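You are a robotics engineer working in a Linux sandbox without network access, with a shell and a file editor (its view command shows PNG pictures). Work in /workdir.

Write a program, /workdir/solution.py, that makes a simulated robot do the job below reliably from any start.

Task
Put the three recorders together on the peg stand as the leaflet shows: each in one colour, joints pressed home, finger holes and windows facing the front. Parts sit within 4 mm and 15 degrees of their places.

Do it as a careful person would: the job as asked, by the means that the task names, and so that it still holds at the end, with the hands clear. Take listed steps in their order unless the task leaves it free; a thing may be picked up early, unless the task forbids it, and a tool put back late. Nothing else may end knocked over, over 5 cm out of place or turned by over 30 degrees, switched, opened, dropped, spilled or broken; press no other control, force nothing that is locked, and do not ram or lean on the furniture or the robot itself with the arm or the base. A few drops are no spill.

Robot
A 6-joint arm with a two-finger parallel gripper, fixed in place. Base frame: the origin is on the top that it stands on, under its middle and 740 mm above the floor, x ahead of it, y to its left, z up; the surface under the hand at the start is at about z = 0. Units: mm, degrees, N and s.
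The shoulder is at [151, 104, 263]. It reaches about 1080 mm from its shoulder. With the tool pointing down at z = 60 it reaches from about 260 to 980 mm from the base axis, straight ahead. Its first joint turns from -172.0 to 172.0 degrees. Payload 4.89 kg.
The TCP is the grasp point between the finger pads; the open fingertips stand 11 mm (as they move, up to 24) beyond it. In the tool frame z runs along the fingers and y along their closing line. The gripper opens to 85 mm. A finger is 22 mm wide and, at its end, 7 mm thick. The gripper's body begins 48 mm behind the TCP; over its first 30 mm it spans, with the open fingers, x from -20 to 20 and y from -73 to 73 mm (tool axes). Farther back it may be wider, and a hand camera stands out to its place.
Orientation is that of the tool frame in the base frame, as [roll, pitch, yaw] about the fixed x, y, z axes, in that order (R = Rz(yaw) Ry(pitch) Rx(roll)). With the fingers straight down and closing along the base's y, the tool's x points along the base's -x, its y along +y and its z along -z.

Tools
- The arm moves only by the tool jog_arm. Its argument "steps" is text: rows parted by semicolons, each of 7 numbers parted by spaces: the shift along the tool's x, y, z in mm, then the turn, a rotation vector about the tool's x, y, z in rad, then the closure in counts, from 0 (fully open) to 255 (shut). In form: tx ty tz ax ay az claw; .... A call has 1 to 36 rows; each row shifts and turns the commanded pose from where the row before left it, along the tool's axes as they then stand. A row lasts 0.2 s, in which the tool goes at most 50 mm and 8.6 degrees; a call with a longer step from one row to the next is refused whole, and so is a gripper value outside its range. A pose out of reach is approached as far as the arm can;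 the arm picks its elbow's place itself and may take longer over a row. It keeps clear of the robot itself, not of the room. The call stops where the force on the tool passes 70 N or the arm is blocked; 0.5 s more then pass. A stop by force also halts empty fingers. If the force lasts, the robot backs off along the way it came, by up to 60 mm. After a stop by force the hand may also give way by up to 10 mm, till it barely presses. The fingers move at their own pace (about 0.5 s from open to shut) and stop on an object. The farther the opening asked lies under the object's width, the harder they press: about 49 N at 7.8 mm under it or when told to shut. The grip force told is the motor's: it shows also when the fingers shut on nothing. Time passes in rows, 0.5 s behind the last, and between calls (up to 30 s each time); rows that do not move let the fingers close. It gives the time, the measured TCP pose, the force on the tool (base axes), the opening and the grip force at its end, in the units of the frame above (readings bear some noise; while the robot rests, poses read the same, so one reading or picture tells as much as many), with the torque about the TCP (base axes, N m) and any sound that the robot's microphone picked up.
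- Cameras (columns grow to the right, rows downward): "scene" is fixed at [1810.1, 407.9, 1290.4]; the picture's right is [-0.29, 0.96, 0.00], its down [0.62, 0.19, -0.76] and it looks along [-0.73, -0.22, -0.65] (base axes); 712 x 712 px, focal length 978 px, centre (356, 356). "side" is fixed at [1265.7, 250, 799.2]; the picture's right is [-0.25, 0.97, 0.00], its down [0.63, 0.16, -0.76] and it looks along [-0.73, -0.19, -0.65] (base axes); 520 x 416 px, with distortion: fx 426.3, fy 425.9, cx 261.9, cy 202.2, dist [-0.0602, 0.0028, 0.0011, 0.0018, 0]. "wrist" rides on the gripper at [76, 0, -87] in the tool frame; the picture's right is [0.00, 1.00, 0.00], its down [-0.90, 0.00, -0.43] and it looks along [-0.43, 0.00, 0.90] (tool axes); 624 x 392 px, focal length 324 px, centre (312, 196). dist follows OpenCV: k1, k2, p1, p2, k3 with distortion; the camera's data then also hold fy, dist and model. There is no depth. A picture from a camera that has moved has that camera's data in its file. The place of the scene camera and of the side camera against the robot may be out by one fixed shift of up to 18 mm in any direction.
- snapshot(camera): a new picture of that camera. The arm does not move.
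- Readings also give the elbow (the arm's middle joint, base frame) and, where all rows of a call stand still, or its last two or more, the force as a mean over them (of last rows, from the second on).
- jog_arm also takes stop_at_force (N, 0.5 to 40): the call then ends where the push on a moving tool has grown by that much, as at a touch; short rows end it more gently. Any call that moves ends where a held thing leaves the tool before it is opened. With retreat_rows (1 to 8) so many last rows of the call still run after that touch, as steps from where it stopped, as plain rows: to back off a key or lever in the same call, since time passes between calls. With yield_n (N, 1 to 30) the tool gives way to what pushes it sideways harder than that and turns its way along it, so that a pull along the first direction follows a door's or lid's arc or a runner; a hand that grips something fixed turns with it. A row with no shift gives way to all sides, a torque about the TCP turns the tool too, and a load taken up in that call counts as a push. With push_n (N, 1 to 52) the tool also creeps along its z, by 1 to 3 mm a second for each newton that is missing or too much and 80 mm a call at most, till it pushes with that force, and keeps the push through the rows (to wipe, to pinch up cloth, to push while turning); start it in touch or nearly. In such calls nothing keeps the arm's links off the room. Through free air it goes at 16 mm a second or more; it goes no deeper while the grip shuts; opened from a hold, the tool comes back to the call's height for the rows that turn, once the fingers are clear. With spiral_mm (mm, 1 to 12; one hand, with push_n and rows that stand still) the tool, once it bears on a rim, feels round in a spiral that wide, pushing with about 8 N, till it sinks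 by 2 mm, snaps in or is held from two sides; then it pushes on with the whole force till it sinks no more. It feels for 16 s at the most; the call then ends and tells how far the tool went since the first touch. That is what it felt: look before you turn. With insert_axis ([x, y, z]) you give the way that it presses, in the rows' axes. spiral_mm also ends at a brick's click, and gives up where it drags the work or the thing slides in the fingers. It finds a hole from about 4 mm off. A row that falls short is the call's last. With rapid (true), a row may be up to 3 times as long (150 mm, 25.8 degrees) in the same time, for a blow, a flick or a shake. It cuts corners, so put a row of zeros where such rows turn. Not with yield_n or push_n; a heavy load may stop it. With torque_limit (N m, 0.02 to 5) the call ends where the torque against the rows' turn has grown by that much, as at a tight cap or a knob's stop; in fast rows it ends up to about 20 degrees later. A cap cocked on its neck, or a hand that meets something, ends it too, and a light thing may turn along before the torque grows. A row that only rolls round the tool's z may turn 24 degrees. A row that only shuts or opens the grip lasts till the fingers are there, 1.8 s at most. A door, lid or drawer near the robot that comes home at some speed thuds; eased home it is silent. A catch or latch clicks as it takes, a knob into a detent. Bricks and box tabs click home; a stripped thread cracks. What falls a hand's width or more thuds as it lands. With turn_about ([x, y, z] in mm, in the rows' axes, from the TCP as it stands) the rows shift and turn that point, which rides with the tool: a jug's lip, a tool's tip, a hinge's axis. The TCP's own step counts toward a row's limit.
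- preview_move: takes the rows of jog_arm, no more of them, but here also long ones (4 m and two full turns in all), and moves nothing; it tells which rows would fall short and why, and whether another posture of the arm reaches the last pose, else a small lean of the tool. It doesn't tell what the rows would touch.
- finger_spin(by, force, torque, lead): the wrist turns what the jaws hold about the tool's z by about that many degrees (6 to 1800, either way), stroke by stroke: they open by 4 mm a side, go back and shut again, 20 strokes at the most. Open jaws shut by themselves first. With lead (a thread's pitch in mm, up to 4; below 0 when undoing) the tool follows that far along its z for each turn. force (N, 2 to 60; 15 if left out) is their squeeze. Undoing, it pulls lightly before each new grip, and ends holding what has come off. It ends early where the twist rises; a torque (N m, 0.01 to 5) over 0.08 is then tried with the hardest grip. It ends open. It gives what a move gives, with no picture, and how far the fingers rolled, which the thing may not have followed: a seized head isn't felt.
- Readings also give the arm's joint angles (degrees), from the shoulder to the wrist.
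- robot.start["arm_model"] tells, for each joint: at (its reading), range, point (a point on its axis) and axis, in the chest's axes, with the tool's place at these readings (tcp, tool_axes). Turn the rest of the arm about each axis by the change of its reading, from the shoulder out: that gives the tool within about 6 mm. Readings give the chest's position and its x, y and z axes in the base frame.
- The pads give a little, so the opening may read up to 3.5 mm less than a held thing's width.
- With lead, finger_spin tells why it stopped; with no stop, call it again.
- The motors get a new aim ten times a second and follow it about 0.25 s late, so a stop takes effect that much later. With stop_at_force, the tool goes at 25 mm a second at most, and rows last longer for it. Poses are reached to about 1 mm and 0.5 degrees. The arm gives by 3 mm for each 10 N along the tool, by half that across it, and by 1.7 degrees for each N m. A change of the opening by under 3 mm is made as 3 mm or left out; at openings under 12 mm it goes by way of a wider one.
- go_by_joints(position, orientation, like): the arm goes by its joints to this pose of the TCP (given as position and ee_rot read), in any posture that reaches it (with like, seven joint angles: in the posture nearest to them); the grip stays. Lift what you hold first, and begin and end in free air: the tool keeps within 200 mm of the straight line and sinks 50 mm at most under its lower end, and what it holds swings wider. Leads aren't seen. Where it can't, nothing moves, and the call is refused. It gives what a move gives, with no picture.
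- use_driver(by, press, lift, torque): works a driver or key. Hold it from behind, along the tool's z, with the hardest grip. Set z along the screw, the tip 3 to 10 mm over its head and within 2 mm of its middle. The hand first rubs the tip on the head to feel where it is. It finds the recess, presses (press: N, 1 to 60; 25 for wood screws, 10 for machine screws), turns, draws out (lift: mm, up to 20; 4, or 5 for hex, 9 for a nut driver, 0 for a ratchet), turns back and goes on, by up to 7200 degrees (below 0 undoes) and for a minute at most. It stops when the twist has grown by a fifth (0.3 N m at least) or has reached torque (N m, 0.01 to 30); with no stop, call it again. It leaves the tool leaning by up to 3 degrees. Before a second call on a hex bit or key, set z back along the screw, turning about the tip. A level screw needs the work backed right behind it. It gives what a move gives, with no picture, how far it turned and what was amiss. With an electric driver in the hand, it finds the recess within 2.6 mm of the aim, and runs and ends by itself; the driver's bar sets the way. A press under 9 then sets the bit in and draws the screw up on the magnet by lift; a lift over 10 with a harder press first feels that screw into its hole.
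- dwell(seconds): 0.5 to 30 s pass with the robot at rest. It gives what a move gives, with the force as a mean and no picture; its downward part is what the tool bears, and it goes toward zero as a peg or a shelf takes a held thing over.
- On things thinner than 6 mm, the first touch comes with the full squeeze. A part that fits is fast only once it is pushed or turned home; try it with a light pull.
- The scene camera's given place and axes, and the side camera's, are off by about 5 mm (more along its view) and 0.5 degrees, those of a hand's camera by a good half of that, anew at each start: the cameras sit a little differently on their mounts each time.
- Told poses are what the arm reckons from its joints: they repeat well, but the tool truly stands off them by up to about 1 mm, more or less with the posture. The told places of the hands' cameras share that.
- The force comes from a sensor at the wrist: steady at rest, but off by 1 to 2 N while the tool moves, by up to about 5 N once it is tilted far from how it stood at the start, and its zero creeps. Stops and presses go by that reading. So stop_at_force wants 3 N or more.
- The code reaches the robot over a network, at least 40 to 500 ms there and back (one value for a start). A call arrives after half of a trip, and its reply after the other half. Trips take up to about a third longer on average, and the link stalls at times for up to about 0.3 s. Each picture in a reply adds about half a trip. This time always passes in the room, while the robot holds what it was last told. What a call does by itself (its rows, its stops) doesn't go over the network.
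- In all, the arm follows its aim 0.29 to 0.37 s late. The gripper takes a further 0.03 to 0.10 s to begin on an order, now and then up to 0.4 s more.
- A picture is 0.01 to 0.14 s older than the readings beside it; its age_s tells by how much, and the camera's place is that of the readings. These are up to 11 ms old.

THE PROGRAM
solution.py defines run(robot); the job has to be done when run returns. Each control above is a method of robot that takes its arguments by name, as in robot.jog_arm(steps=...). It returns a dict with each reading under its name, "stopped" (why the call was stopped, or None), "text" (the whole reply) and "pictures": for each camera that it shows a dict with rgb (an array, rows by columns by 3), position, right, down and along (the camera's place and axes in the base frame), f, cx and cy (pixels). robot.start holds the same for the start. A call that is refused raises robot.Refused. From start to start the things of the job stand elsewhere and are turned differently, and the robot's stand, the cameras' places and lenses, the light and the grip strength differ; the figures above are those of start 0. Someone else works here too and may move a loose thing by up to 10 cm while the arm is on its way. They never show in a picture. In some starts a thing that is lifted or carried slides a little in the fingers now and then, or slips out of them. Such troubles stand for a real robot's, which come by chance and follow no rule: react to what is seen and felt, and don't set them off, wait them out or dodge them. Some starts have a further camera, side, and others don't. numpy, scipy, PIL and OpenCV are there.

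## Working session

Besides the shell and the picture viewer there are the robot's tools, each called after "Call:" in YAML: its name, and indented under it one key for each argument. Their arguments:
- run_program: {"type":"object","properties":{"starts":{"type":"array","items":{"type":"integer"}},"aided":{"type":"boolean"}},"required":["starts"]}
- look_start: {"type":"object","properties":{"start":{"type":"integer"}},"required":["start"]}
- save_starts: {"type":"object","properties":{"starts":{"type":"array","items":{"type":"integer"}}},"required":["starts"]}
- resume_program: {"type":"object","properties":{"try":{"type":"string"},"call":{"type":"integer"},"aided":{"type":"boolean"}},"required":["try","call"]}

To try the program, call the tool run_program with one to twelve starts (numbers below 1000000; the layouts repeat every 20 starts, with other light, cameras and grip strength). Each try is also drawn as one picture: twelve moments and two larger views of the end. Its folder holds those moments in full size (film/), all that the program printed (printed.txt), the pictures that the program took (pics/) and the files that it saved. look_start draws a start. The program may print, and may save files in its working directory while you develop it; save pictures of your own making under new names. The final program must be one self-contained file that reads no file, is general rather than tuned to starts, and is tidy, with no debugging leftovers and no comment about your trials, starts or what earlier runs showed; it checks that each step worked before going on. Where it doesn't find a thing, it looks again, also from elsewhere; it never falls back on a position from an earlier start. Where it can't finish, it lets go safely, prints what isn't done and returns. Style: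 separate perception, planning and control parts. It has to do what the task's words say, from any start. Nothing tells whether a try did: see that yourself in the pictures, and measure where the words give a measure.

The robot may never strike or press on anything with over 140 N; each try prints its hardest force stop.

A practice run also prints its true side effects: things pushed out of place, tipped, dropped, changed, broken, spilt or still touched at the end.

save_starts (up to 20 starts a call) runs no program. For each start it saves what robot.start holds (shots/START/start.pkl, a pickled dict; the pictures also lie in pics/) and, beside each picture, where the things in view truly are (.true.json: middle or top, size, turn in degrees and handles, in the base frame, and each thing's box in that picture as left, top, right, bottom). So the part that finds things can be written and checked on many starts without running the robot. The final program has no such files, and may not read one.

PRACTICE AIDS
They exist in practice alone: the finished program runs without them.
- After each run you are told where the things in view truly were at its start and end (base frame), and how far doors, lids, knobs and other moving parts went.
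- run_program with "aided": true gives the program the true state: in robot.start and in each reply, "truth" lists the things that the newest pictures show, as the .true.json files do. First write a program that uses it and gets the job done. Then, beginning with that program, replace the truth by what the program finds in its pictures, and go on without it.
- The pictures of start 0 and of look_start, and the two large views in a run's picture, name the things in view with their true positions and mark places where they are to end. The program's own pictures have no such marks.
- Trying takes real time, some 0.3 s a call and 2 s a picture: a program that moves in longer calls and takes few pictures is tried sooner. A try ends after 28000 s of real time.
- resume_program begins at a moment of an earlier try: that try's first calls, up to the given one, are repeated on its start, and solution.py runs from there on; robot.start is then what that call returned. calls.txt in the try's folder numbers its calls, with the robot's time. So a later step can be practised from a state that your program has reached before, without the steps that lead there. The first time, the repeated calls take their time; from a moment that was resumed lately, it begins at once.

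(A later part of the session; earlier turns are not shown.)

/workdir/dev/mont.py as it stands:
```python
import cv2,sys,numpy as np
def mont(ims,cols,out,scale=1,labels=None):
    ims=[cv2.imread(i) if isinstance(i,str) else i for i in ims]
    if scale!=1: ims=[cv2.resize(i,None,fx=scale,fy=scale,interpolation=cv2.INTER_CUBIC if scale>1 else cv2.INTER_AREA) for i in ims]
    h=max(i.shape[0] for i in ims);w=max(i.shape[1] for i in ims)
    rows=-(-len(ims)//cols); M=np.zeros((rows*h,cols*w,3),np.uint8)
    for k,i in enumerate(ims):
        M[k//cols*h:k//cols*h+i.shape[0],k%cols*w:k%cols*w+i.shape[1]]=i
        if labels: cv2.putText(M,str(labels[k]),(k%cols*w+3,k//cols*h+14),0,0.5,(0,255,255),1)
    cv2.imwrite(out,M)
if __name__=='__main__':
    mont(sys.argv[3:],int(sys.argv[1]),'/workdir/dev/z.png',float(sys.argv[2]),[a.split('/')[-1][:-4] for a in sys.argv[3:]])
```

```bash
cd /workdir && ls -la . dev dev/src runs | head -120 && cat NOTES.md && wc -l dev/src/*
```

```text
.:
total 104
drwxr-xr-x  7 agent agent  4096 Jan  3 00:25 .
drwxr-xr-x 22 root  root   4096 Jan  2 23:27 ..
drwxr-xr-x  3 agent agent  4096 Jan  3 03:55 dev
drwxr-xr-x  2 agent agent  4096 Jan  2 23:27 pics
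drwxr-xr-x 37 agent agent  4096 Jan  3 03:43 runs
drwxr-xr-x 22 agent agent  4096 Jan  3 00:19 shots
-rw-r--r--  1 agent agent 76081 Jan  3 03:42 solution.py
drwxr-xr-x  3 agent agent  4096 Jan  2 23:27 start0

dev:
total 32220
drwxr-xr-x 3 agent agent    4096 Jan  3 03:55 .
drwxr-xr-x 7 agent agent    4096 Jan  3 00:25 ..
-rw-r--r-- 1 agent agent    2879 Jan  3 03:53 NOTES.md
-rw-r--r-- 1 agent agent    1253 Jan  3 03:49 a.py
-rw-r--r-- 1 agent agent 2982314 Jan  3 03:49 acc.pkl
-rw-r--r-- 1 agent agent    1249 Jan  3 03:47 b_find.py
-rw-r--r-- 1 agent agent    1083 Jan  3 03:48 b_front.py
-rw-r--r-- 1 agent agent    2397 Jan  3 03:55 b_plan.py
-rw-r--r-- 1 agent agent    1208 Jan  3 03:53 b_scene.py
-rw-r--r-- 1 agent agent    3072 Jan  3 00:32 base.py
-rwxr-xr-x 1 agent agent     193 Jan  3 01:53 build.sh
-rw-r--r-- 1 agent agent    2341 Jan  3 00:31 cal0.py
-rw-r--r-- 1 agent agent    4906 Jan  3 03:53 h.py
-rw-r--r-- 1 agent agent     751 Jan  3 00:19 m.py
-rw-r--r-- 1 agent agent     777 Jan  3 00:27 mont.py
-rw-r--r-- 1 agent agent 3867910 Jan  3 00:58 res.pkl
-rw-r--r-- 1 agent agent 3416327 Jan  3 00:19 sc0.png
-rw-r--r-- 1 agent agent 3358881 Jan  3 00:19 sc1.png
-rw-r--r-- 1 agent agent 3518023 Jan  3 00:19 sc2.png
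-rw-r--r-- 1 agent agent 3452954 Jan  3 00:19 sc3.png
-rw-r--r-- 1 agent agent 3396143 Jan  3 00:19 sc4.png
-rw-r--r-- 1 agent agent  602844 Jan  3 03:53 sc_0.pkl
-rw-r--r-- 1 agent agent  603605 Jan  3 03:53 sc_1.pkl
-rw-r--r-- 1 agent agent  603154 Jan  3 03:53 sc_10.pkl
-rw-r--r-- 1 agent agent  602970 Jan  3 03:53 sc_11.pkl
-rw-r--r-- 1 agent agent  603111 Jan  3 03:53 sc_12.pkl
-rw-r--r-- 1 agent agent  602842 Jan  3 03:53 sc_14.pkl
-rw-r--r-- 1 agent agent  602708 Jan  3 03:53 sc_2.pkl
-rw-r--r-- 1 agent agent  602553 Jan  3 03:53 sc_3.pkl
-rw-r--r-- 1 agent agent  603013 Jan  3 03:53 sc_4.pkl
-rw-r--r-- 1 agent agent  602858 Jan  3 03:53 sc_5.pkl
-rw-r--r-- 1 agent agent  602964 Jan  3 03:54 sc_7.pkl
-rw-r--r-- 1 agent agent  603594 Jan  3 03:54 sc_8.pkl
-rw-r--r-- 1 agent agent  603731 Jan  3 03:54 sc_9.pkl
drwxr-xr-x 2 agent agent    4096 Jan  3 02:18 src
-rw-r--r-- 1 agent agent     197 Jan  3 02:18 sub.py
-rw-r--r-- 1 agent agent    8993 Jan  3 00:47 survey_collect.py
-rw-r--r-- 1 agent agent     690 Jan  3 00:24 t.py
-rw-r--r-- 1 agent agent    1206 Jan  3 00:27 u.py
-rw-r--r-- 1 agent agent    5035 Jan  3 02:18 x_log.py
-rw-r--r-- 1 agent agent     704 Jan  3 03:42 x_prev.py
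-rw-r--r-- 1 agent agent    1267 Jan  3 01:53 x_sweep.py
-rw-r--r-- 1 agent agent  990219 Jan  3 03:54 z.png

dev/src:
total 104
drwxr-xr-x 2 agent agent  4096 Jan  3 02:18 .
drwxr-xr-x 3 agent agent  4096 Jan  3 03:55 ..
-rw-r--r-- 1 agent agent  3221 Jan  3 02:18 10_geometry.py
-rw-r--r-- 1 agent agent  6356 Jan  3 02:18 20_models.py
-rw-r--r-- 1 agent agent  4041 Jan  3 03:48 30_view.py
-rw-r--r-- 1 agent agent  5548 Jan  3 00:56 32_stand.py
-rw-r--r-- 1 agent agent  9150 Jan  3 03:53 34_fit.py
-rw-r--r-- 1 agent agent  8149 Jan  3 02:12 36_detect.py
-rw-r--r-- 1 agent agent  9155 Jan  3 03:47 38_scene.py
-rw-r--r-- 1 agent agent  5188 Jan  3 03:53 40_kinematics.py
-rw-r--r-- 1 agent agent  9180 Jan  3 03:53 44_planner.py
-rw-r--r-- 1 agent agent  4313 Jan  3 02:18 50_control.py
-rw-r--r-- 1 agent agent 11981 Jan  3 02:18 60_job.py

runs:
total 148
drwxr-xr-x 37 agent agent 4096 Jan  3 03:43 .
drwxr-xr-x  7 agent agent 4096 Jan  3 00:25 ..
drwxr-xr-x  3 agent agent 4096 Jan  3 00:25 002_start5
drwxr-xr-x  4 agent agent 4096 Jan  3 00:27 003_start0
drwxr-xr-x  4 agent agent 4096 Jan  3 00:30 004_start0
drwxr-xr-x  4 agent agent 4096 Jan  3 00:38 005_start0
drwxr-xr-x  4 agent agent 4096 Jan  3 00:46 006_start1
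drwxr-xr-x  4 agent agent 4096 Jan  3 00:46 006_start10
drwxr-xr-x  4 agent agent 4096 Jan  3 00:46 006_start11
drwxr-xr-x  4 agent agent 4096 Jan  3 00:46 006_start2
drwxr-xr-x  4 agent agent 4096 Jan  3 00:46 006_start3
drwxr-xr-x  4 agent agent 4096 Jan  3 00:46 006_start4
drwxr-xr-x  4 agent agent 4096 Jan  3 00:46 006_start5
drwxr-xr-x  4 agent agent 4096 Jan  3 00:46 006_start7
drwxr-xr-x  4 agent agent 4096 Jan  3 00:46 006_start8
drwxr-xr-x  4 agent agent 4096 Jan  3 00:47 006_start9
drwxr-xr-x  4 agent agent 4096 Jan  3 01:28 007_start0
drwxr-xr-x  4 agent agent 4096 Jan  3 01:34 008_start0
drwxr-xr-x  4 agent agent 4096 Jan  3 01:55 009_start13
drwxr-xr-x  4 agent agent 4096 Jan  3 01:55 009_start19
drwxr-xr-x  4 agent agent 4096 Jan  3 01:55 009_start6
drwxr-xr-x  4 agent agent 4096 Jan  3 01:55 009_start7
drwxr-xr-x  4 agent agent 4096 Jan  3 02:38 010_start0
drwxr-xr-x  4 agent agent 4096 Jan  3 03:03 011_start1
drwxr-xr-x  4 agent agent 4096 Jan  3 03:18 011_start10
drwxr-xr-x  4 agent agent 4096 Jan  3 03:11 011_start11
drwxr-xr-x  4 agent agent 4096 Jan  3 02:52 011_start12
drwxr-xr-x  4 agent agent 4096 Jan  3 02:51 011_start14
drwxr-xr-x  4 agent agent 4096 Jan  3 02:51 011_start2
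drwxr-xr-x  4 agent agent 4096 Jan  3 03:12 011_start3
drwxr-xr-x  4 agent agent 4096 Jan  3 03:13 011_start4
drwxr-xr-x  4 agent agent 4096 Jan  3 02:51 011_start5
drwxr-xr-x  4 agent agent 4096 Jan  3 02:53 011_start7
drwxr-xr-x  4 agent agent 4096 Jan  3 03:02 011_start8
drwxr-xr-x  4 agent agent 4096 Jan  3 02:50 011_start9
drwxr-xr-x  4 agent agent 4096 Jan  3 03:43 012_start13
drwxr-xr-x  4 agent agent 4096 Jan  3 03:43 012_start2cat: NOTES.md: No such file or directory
```

```bash
cd /workdir && cat dev/build.sh dev/sub.py dev/x_log.py dev/h.py; cat dev/src/00* dev/src/10* dev/src/20*
```

```text
#!/bin/bash
# usage: build.sh [tail.py]
cd /workdir; cat dev/src/*.py > solution.py; [ -n "$1" ] && cat $1 >> solution.py; python -c "import ast;ast.parse(open('/workdir/solution.py').read())"
def sub(f,a,b):
    import glob
    f=glob.glob(f'/workdir/dev/src/{f}*')[0] if f[0].isdigit() else f
    s=open(f).read(); assert s.count(a)==1,(f,a,s.count(a)); open(f,'w').write(s.replace(a,b))


# ---- dev logging ----
import pickle, time, traceback
_run = run
def run(robot):
    f = open('log.txt', 'w'); log = []; st = {'r': robot.start, 'n': 0, 'truth': []}
    np.set_printoptions(precision=1, suppress=True, linewidth=220)
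    def say(*a): print(f"[{st['n']} t{st['r']['t']:.0f}]", *a, file=f); f.flush()
    def strip(r):
        r = dict(r); r['pictures'] = {k: {a: b for a, b in v.items() if a != 'rgb'} for k, v in (r.get('pictures') or {}).items()}; return r
    class R:
        start = robot.start; Refused = robot.Refused
        def __getattr__(s, name):
            def call(**k):
                st['n'] += 1
                r = getattr(robot, name)(**k); e = strip(r); e.update(n=st['n'], call=name, args=k)
                if name == 'snapshot': e['last'] = strip(st['r']); st['truth'] = r.get('truth') or []
                else: st['r'] = r
                log.append(e); return r
            return call
    def ps(p): return 'None' if p is None else f"{p[:3,3]} yaw{heading(p[:3,0]):.0f} tilt{angle_between(p[:3,2],UP):.1f}"
    def terr(part, pose):
        c = [t for t in st['truth'] if part.shape.name + ' joint' in t['name']]
        if not c or pose is None: return ''
        m = apply(pose, part.shape.length / 2 * UP); t = min(c, key=lambda t: np.linalg.norm(m - t['centre']))
        return f"ERR{m - t['centre']} y{wrap(heading(pose[:3,0]) - t['yaw'] + 90):.0f} T{t['tilt']}"
    def wrap_(cls, name, after=None, before=None):
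        old = getattr(cls, name)
        def new(self, *a, **k):
            b = before(self, *a, **k) if before else None
            t0 = time.process_time(); r = old(self, *a, **k)
            if after: after(self, r, b, time.process_time() - t0, *a, **k)
            return r
        setattr(cls, name, new)
    global fit_outline
    _fo = fit_outline
    def fit_outline(*a, **k):
        r = _fo(*a, **k); st['score'] = r[1]; return r
    def tag(**k): log[-1].setdefault('tags', []).append(k)
    def hs(h): 
        t = invert(h.offset); return f"tcp{t[:3,3]} az{heading(t[:3,1]) + 90:.0f} lean{math.degrees(math.asin(-t[2,0])):.0f}"
    wrap_(Scene, 'find_boards', lambda s, r, b, dt, *a: say('boards', [ps(p) for p in s.boards], f'{dt:.1f}s'))
    wrap_(Scene, 'find_joints', lambda s, r, b, dt, *a: (st.update(quiet=0), say('joints', f'{dt:.1f}s', *[f"\n    {p} {ps(p.pose)} front={p.front_known} {terr(p, p.pose)}" for p in b if p.pose is not None], '\n    missing', len(s.missing()))),
          lambda s, *a: (st.update(quiet=1), tag(kind='find', centre=a[0], views=len(s.views), boards=list(s.boards), parts=[(p.pose, p.mounted) for p in s.parts]), s.missing())[2])
    wrap_(Scene, 'sight', lambda s, r, b, dt, part, view: st.get('quiet') or (tag(kind='sight', part=s.parts.index(part), guess=b, pose=r, parts=[p.pose for p in s.parts]), say('sight', part, ps(r), f"s{st['score']:.2f}", part.front_known, terr(part, r))), lambda s, part, view: part.pose.copy())
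    wrap_(Scene, 'sight_held', lambda s, r, b, dt, hold, view: (tag(kind='held', part=s.parts.index(hold.part), guess=b, offset=hold.offset, parts=[p.pose for p in s.parts]), say('held', hold.part, r, f"s{st['score']:.2f} dots{view.dots}", (hold.offset - b)[:3, 3], b[:3, :3] @ turn_between(b, hold.offset), terr(hold.part, view.tool @ b), '->', terr(hold.part, view.tool @ hold.offset))), lambda s, hold, view: hold.offset.copy())
    wrap_(Scene, 'sight_mounted', lambda s, r, b, dt, part, view: (tag(kind='mounted', part=s.parts.index(part), parts=[p.pose for p in s.parts]), say('mounted', part, None if r[0] is None else (r[0] - s.seat(part))[:3, 3], 'turn', r[1] and round(r[1], 1), f"s{st['score']:.2f}", terr(part, s.seat(part)))))
    wrap_(StandTracker, 'update', lambda s, r, b, dt, v: len(s.stays) > b and say('STAND', ps(s.pose)), lambda s, v: len(s.stays))
    wrap_(Planner, 'mounting_grasp', lambda s, r, b, dt, part: say('grasp', part, r and hs(r), f'{dt:.1f}s'))
    wrap_(Planner, 'righting_grasp', lambda s, r, b, dt, part: say('righting', part, r[0] and hs(r[0]), round(r[1], 1), f'{dt:.1f}s'))
    wrap_(Planner, 'parking', lambda s, r, b, dt, *a: say('parking', ps(r), f'{dt:.1f}s'))
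    def feel(name):
        def after(s, r, b, dt, *a, **k):
            j = st['job']; h = j.hold
            say('  ', name, np.array(a), r, 'F', np.array(s.reading['force']), f"gap{s.gap}", f"short{j.shortfall():.1f}" if h else s.pose[:3, 3] - s.aim[:3, 3], s.reading.get('heard') or '', s.reading['text'][-300:] if name == 'feel_for_hole' else '')
        return after
    for n in ('lower', 'bear_down', 'feel_for_hole', 'shut'): wrap_(Arm, n, feel(n))
    wrap_(Job, '__init__', lambda s, *a: st.update(job=s))
    wrap_(Job, 'recover', None, lambda s: say('RECOVER', traceback.format_exc().strip().split('\n')[-1]))
    try: _run(R())
    except Exception: say('CRASH', traceback.format_exc())
    say('END', [str(p) for p in st['job'].scene.parts if not p.mounted], st['job'].scene.mount.error)
    pickle.dump([strip(robot.start)] + log, open('log.pkl', 'wb')); f.close()
import sys,glob,pickle,time; sys.path.insert(0,'/workdir/dev')
from mont import mont
for f in sorted(glob.glob('/workdir/dev/src/*.py')): exec(compile(open(f).read(),f,'exec'))
def rpose(r): return make_pose(r['position'],Rotation.from_euler('xyz',r['ee_rot'],degrees=True).as_matrix())
def load(run):
    L=pickle.load(open(f'/workdir/runs/{run}/log.pkl','rb')); m=Mount(); V=[]; T={}
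    for r in L:
        for t in r.get('truth',[]): T[(t['name'],tuple(np.round(np.array(t['centre'])/3)))]=t
        if 'last' in r and 'wrist' in r['pictures']:
            v=View(r['pictures']['wrist'],m,rpose(r['last']),r['last']['finger_gap']); v.truth=r.get('truth'); v.tag=r.get('tag'); v.t=r['last']['t']; V.append(v)
    return V,m,list(T.values())
def tparts(T):
    out=[]
    for t in T:
        for s in SHAPES:
            if s.name+' joint' in t['name']:
                out.append((s,make_pose(np.array(t['centre'])-s.length/2*UP,rotation((t['yaw']-90)*UP)) if t['tilt']<10 else None,t))
    return out
SURV=[f'006_start{s}' for s in (1,2,3,4,5,7,8,9,10,11)]
def calib(V,m):
    tr=StandTracker(m); n=[tr.update(v) for v in V]; return tr,n
def draw(v,items,scale=3,crop=None,pad=14):
    im=cv2.resize(v.rgb[:,:,::-1],None,fx=scale,fy=scale,interpolation=cv2.INTER_CUBIC); al=[]
    for rings,pose in items:
        p,n=outline(rings,pose,v,150); px=v.project(apply(pose,p)); al.append(px)
        for q in px: cv2.circle(im,tuple(np.round(((q+.5)*scale-.5)*4).astype(int).tolist()),3,(0,255,0),-1,shift=2)
    if crop:
        a=np.vstack(al[:1])
        if len(a)<10: return None
        c=(a.min(0)+a.max(0))/2; r=np.ptp(a,axis=0).max()/2+pad
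        im=cv2.resize(cv2.getRectSubPix(im,(int(2*r*scale),)*2,tuple(((c+.5)*scale).tolist())),(crop,crop),interpolation=cv2.INTER_AREA)
    return im
def tcolour(s,p,V): return max(COLOURS,key=lambda c:sum(sample(v.tint[c],v.project(apply(p,s.spine(10)))).sum()*(0.5 if c=='ivory' else 1) for v in V))
def wballs(s,p):
    return s.balls(p)
np.set_printoptions(precision=2,suppress=True,linewidth=220)
def report(S,T):
    o=[]
    for p in S.parts:
        tag=p.colour[0]+p.shape.name[0]
        if p.pose is None: o.append(tag+' MISSING'); continue
        c=[t for s,_,t in tparts(T) if s is p.shape]
        t=min(c,key=lambda t:np.linalg.norm(p.middle-t['centre'])); d=np.linalg.norm(p.middle-t['centre'])
        o.append(f"{tag}{'' if p.upright else 'L'} {d:.1f}"+(' WRONG' if d>8 else '')+(f" y{wrap(heading(p.pose[:3,0])-t['yaw']+90):.0f}{'' if p.front_known else '?'}" if p.upright and (p.front_known or p.shape is HEAD) else ''))
    for b in S.boards:
        c=[t for t in T if 'board' in t['name']]
        if c:
            t=min(c,key=lambda t:np.linalg.norm(b[:2,3]-t['centre'][:2])); o.append(f"B {np.linalg.norm(b[:2,3]-t['centre'][:2]):.1f}/{wrap(2*(heading(b[:3,0])-t['yaw']))/2:.1f}")
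    return '|'.join(o)
def hmap(S):
    sp=S.space; solid=~(sp.free|sp.free[0])
    im=cv2.applyColorMap((solid.sum(0)*14).astype(np.uint8),cv2.COLORMAP_TURBO)
    for p in sp.bare_places(70): im[tuple(sp.grid.cells(p).round().astype(int))]=255
    for b in S.obstacles(): im[tuple(sp.grid.cells(b).round().astype(int))]=(255,0,255)
    return im
class Run:
    def __init__(s,name):
        s.name=name; s.dir=f'/workdir/runs/{name}'; s.L=pickle.load(open(s.dir+'/log.pkl','rb')); s.K=Kinematics(s.L[0])
        s.snaps=[r for r in s.L[1:] if r['call']=='snapshot']; s.files=sorted(glob.glob(s.dir+'/pics/*_wrist.png'))[1:]
        s.mount=Mount(); e=open(s.dir+'/log.txt').read().strip().split('[')[-1].strip(']'); s.mount.set_error(np.array(e.split(),float))
    def view(s,r,mount=None):
        if isinstance(r,int): r=[q for q in s.snaps if q['n']==r][0]
        p=dict(r['pictures']['wrist']); p['rgb']=cv2.imread(s.files[[q['n'] for q in s.snaps].index(r['n'])])[:,:,::-1].copy()
        v=View(p,mount or s.mount,rpose(r['last']),r['last']['finger_gap']); v.truth=r.get('truth'); v.n=r['n']; v.tags=r.get('tags',[]); return v
    def tagged(s,kind): return [(r['n'],t) for r in s.L[1:] for t in r.get('tags',[]) if t['kind']==kind]
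    def truth(s,upto=10**9,since=0):
        T={}
        for r in s.L:
            if since<=r.get('n',0)<=upto:
                for t in r.get('truth') or []: T[(t['name'],tuple(np.round(np.array(t['centre'])/3)))]=t
        return list(T.values())
    def scene(s,tag):
        S=Scene(); S.mount=s.mount
        for p,q in zip(S.parts,tag['parts']): p.pose=q[0] if isinstance(q,tuple) else q
        S.boards=list(tag.get('boards') or s.tagged('find')[1][1]['boards']); return S
def saved_scene(s):
    st,b,P,sp,start,T=pickle.load(open(f'/workdir/dev/sc_{s}.pkl','rb')); S=Scene(); S.stand.pose=st; S.boards=b
    for p,q in zip(S.parts,P): p.pose=q
    S.space=FreeSpace.__new__(FreeSpace); S.space.__dict__.update(sp); S.space.grid=Grid(st[:3,3],750.,10.)
    return S,Planner(Kinematics(start),S),T
"""Assemble three recorders on their peg stand: feet first, then middles, then heads.

Parts of this file: geometry and models, perception, planning, control, and the job itself.
Lengths are in mm, angles in degrees, forces in N. A pose is a 4 x 4 matrix in the base frame.
"""
import functools
import itertools
import math
from dataclasses import dataclass

import cv2
import numpy as np
from scipy import ndimage
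from scipy.optimize import least_squares
from scipy.spatial.distance import cdist
from scipy.spatial.transform import Rotation

# ======================================================================================
# Geometry
# ======================================================================================

UP = np.array([0.0, 0.0, 1.0])


def unit(v):
    v = np.asarray(v, float)
    return v / np.maximum(np.linalg.norm(v, axis=-1, keepdims=True), 1e-9)


def wrap(angle):
    return (angle + 180.0) % 360.0 - 180.0


def heading(v):
    return math.degrees(math.atan2(v[1], v[0]))


def level(azimuth):
    """The level unit vector with this heading."""
    return np.array([math.cos(math.radians(azimuth)), math.sin(math.radians(azimuth)), 0.0])


def angle_between(a, b):
    return math.degrees(math.acos(float(np.clip(unit(a) @ unit(b), -1.0, 1.0))))


def rotation(vector):
    """Rotation matrix of a rotation vector in degrees."""
    return cv2.Rodrigues(np.radians(np.asarray(vector, float)))[0]


def turn_between(a, b):
    """Rotation vector in degrees, in the axes of pose a, that leads to pose b."""
    return Rotation.from_matrix(a[:3, :3].T @ b[:3, :3]).as_rotvec(degrees=True)


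def make_pose(position=(0.0, 0.0, 0.0), axes=None):
    pose = np.eye(4)
    pose[:3, 3] = position
    if axes is not None:
        pose[:3, :3] = axes
    return pose


def axes_from(z, x_hint):
    z = unit(z)
    x = unit(x_hint - (x_hint @ z) * z)
    return np.column_stack([x, np.cross(z, x), z])


def invert(pose):
    return make_pose(-pose[:3, :3].T @ pose[:3, 3], pose[:3, :3].T)


def apply(pose, points):
    return np.asarray(points, float) @ pose[:3, :3].T + pose[:3, 3]


def shifted(pose, offset):
    return make_pose(pose[:3, 3] + offset, pose[:3, :3])


def spun(pose, angle):
    """The pose turned about its own z."""
    return pose @ make_pose(axes=rotation(angle * UP))


def blend(a, b, share):
    return make_pose(a[:3, 3] + share * (b[:3, 3] - a[:3, 3]),
                     a[:3, :3] @ rotation(share * turn_between(a, b)))


def separation(a, b):
    """Distance and angle between two poses."""
    return np.linalg.norm(a[:3, 3] - b[:3, 3]), np.linalg.norm(turn_between(a, b))


def line(a, b, step, turn=7.5):
    """Poses from a (left out) to b, at most step and turn apart."""
    distance, angle = separation(a, b)
    count = max(1, math.ceil(distance / step), math.ceil(angle / turn))
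    return [blend(a, b, (i + 1) / count) for i in range(count)]


def box_corners(low, high):
    return np.array(list(itertools.product(*zip(low, high))), float)


def hand_down(azimuth, lean=0.0):
    """Tool axes with the camera's side at this azimuth; lean tips the fingers away from it."""
    return axes_from(-UP, level(azimuth)) @ rotation([0.0, -lean, 0.0])


# ======================================================================================
# Models of the things and of the hand
# ======================================================================================

COLOURS = ("red", "ivory", "blue")

# The stand's frame lies on the table under its middle, with x toward the front.
STAND_SIZE = np.array([110.0, 290.0, 23.0])
PEG_PITCH, PEG_X, PEG_TOP, PEG_RADIUS = 95.0, -8.0, 98.0, 3.5
DOT_X, DOT_RADIUS = 24.0, 8.4
BOARD_SIZE = np.array([190.0, 125.0, 12.0])
BOARD_PINS = [(x, y) for x in (-70.0, 0.0, 70.0) for y in (-37.5, 37.5)]
PIN_TOP, PIN_RADIUS = 42.0, 3.0
WIDE, AJAR = 85.0, 46.0  # openings of the gripper: for looking, and for reaching round a joint
CAMERA = np.array([76.0, 0.0, -87.0])  # the wrist camera's place in the tool's frame
PALM = 48.0      # how far the gripper's body lies behind the TCP
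CEILING = 360.0  # nothing on the table is taller


@dataclass(eq=False)
class Shape:
    """A recorder joint: z runs up its bore from the lower end, x points to its front."""

    name: str
    sections: np.ndarray  # rows: z, half depth (x), half width (y), offset to the front
    marks: list           # dark holes and windows: z, angle, half height, half width, is round
    bore: float           # radius of the opening in the top
    home: float           # height of the lower end over the table, once pressed home
    travel: float         # how far it overlaps what it is pushed onto
    grip: float           # height of the TCP on the joint, when it is held from above
    firm: float           # the push under which it is home even if no snap is heard

    def __post_init__(self):
        self.sections = np.array([s if len(s) == 4 else (s[0], s[1], s[1], 0.0)
                                  for s in self.sections], float)
        self.length = self.sections[-1, 0]
        self.radius = self.sections[:, 2].max()
        around = np.linspace(0.0, 2 * np.pi, 28, endpoint=False)
        z, depth, width, offset = (column[:, None] for column in self.sections.T)
        self.rings = np.stack([offset + depth * np.cos(around), width * np.sin(around),
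                               z + 0.0 * around], -1)

    def radius_at(self, z):
        return np.interp(z, self.sections[:, 0], self.sections[:, 2])

    def spine(self, spacing, inset=0.0):
        z = np.linspace(inset, self.length - inset, math.ceil(self.length / spacing) + 1)
        return np.outer(z, UP)

    def balls(self, pose):
        """Rows of x, y, z and radius that together fill the joint at this pose."""
        spine = self.spine(7.0, inset=6.0)
        return np.column_stack([apply(pose, spine), self.radius_at(spine[:, 2])])


FOOT = Shape("foot",
             [(0, 15.1), (3, 15.1), (8, 13.3), (15, 11.0), (35, 11.2), (41, 13.9), (57, 14.0),
              (62, 13.0)],
             [(27.0, 14.5, 3.1, 3.1, True), (27.0, -18.5, 2.2, 2.2, True)],
             bore=8.8, home=23.0, travel=75.0, grip=54.0, firm=20.0)
MIDDLE = Shape("middle",
               [(0, 7.8), (14.9, 8.2), (15, 10.8), (150, 12.0), (150.1, 9.8), (168, 9.5)],
               [(z, 0.0, 3.0, 3.0, True) for z in (49.5, 68.6, 88.5, 108.5, 127.6)]
               + [(31.0, 15.0, 2.1, 2.1, True), (31.0, -15.0, 1.7, 1.7, True),
                  (139.5, 180.0, 2.7, 2.7, True)],
               bore=5.8, home=70.0, travel=15.0, grip=122.0, firm=55.0)
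HEAD = Shape("head",
             [(0, 14.2), (4, 15.6), (19, 15.6), (27, 13.1), (84, 12.5), (90, 15.3), (96, 15.2),
              (99, 13.4, 13.6, 0.2), (110, 7.8, 11.7, 4.5), (120, 4.6, 9.7, 6.0),
              (128, 2.7, 8.0, 6.5)],
             [(78.4, 0.0, 3.6, 5.0, False)],
             bore=0.0, home=220.0, travel=18.0, grip=82.0, firm=55.0)
SHAPES = (FOOT, MIDDLE, HEAD)


@dataclass(eq=False)
class Part:
    shape: Shape
    colour: str
    pose: np.ndarray = None       # None while it is not known where the joint is
    last_seen: np.ndarray = None
    evidence: np.ndarray = 0.0    # for the heading of its front, summed over pictures
    front_known: bool = False
    mounted: bool = False

    def __str__(self):
        return f"{self.colour} {self.shape.name} joint"

    @property
    def middle(self):
        return apply(self.pose, 0.5 * self.shape.length * UP)

    @property
    def upright(self):
        return self.pose[2, 2] > 0.9

    def lose(self):
        if self.pose is not None:
            self.last_seen = self.middle
        self.pose, self.evidence, self.front_known, self.mounted = None, 0.0, False, False


@dataclass
class Hold:
    """A joint between the fingers, with its pose in the tool's frame."""

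    part: Part
    offset: np.ndarray

    def tool_for(self, pose):
        """The pose of the tool that has the joint at this pose."""
        return pose @ invert(self.offset)


def slab(size):
    """The lower and the upper rim of a flat box that lies on the table."""
    rim = np.array([(1, 1), (1, -1), (-1, -1), (-1, 1)]) * size[:2] / 2
    return np.array([[(x, y, z) for x, y in rim] for z in (0.0, size[2])])


def finger_tip(gap):
    """How far the fingertips stand beyond the TCP at this opening."""
    return math.sqrt(57.15 ** 2 - (gap / 2 - 5.4) ** 2) - 32.7


@functools.lru_cache(maxsize=32)
def hand_boxes(gap):
    """Boxes (low and high corner, tool axes) round the hand; the first four are the fingers."""
    g, tip = gap / 2, finger_tip(gap)
    paired = [(11.0, g, g + 7.5, tip - 6, tip),
              (12.5, g, g + 12.5, tip - 42, tip - 6),
              (15.0, g - 2, g + 24, tip - 50, tip - 37),
              (15.0, g - 2, min(g + 37, 74), tip - 62, tip - 42),
              (20.0, 0.0, min(g + 48, 74), -66.0, -PALM),
              (20.0, 0.0, 72.0, -108.0, -62.0)]
    boxes = []
    for half, inner, outer, back, front in paired:
        boxes.append([(-half, inner, back), (half, outer, front)])
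        boxes.append([(-half, -outer, back), (half, -inner, front)])
    boxes += [[(-38, -16, -215), (38, 16, -95)], [(-16, -38, -215), (16, 38, -95)],
              [(-29, -29, -215), (29, 29, -95)], [(-50, -19, -124), (-25, 19, -82)],
              [(30, -12, -132), (75, 12, -102)], [(66, -22, -118), (99, 22, -85)]]
    return np.array(boxes, float)


@functools.lru_cache(maxsize=32)
def hand_corners(gap):
    return np.vstack([box_corners(low, high) for low, high in hand_boxes(gap)])

cat: 'dev/src/00*': No such file or directory
```

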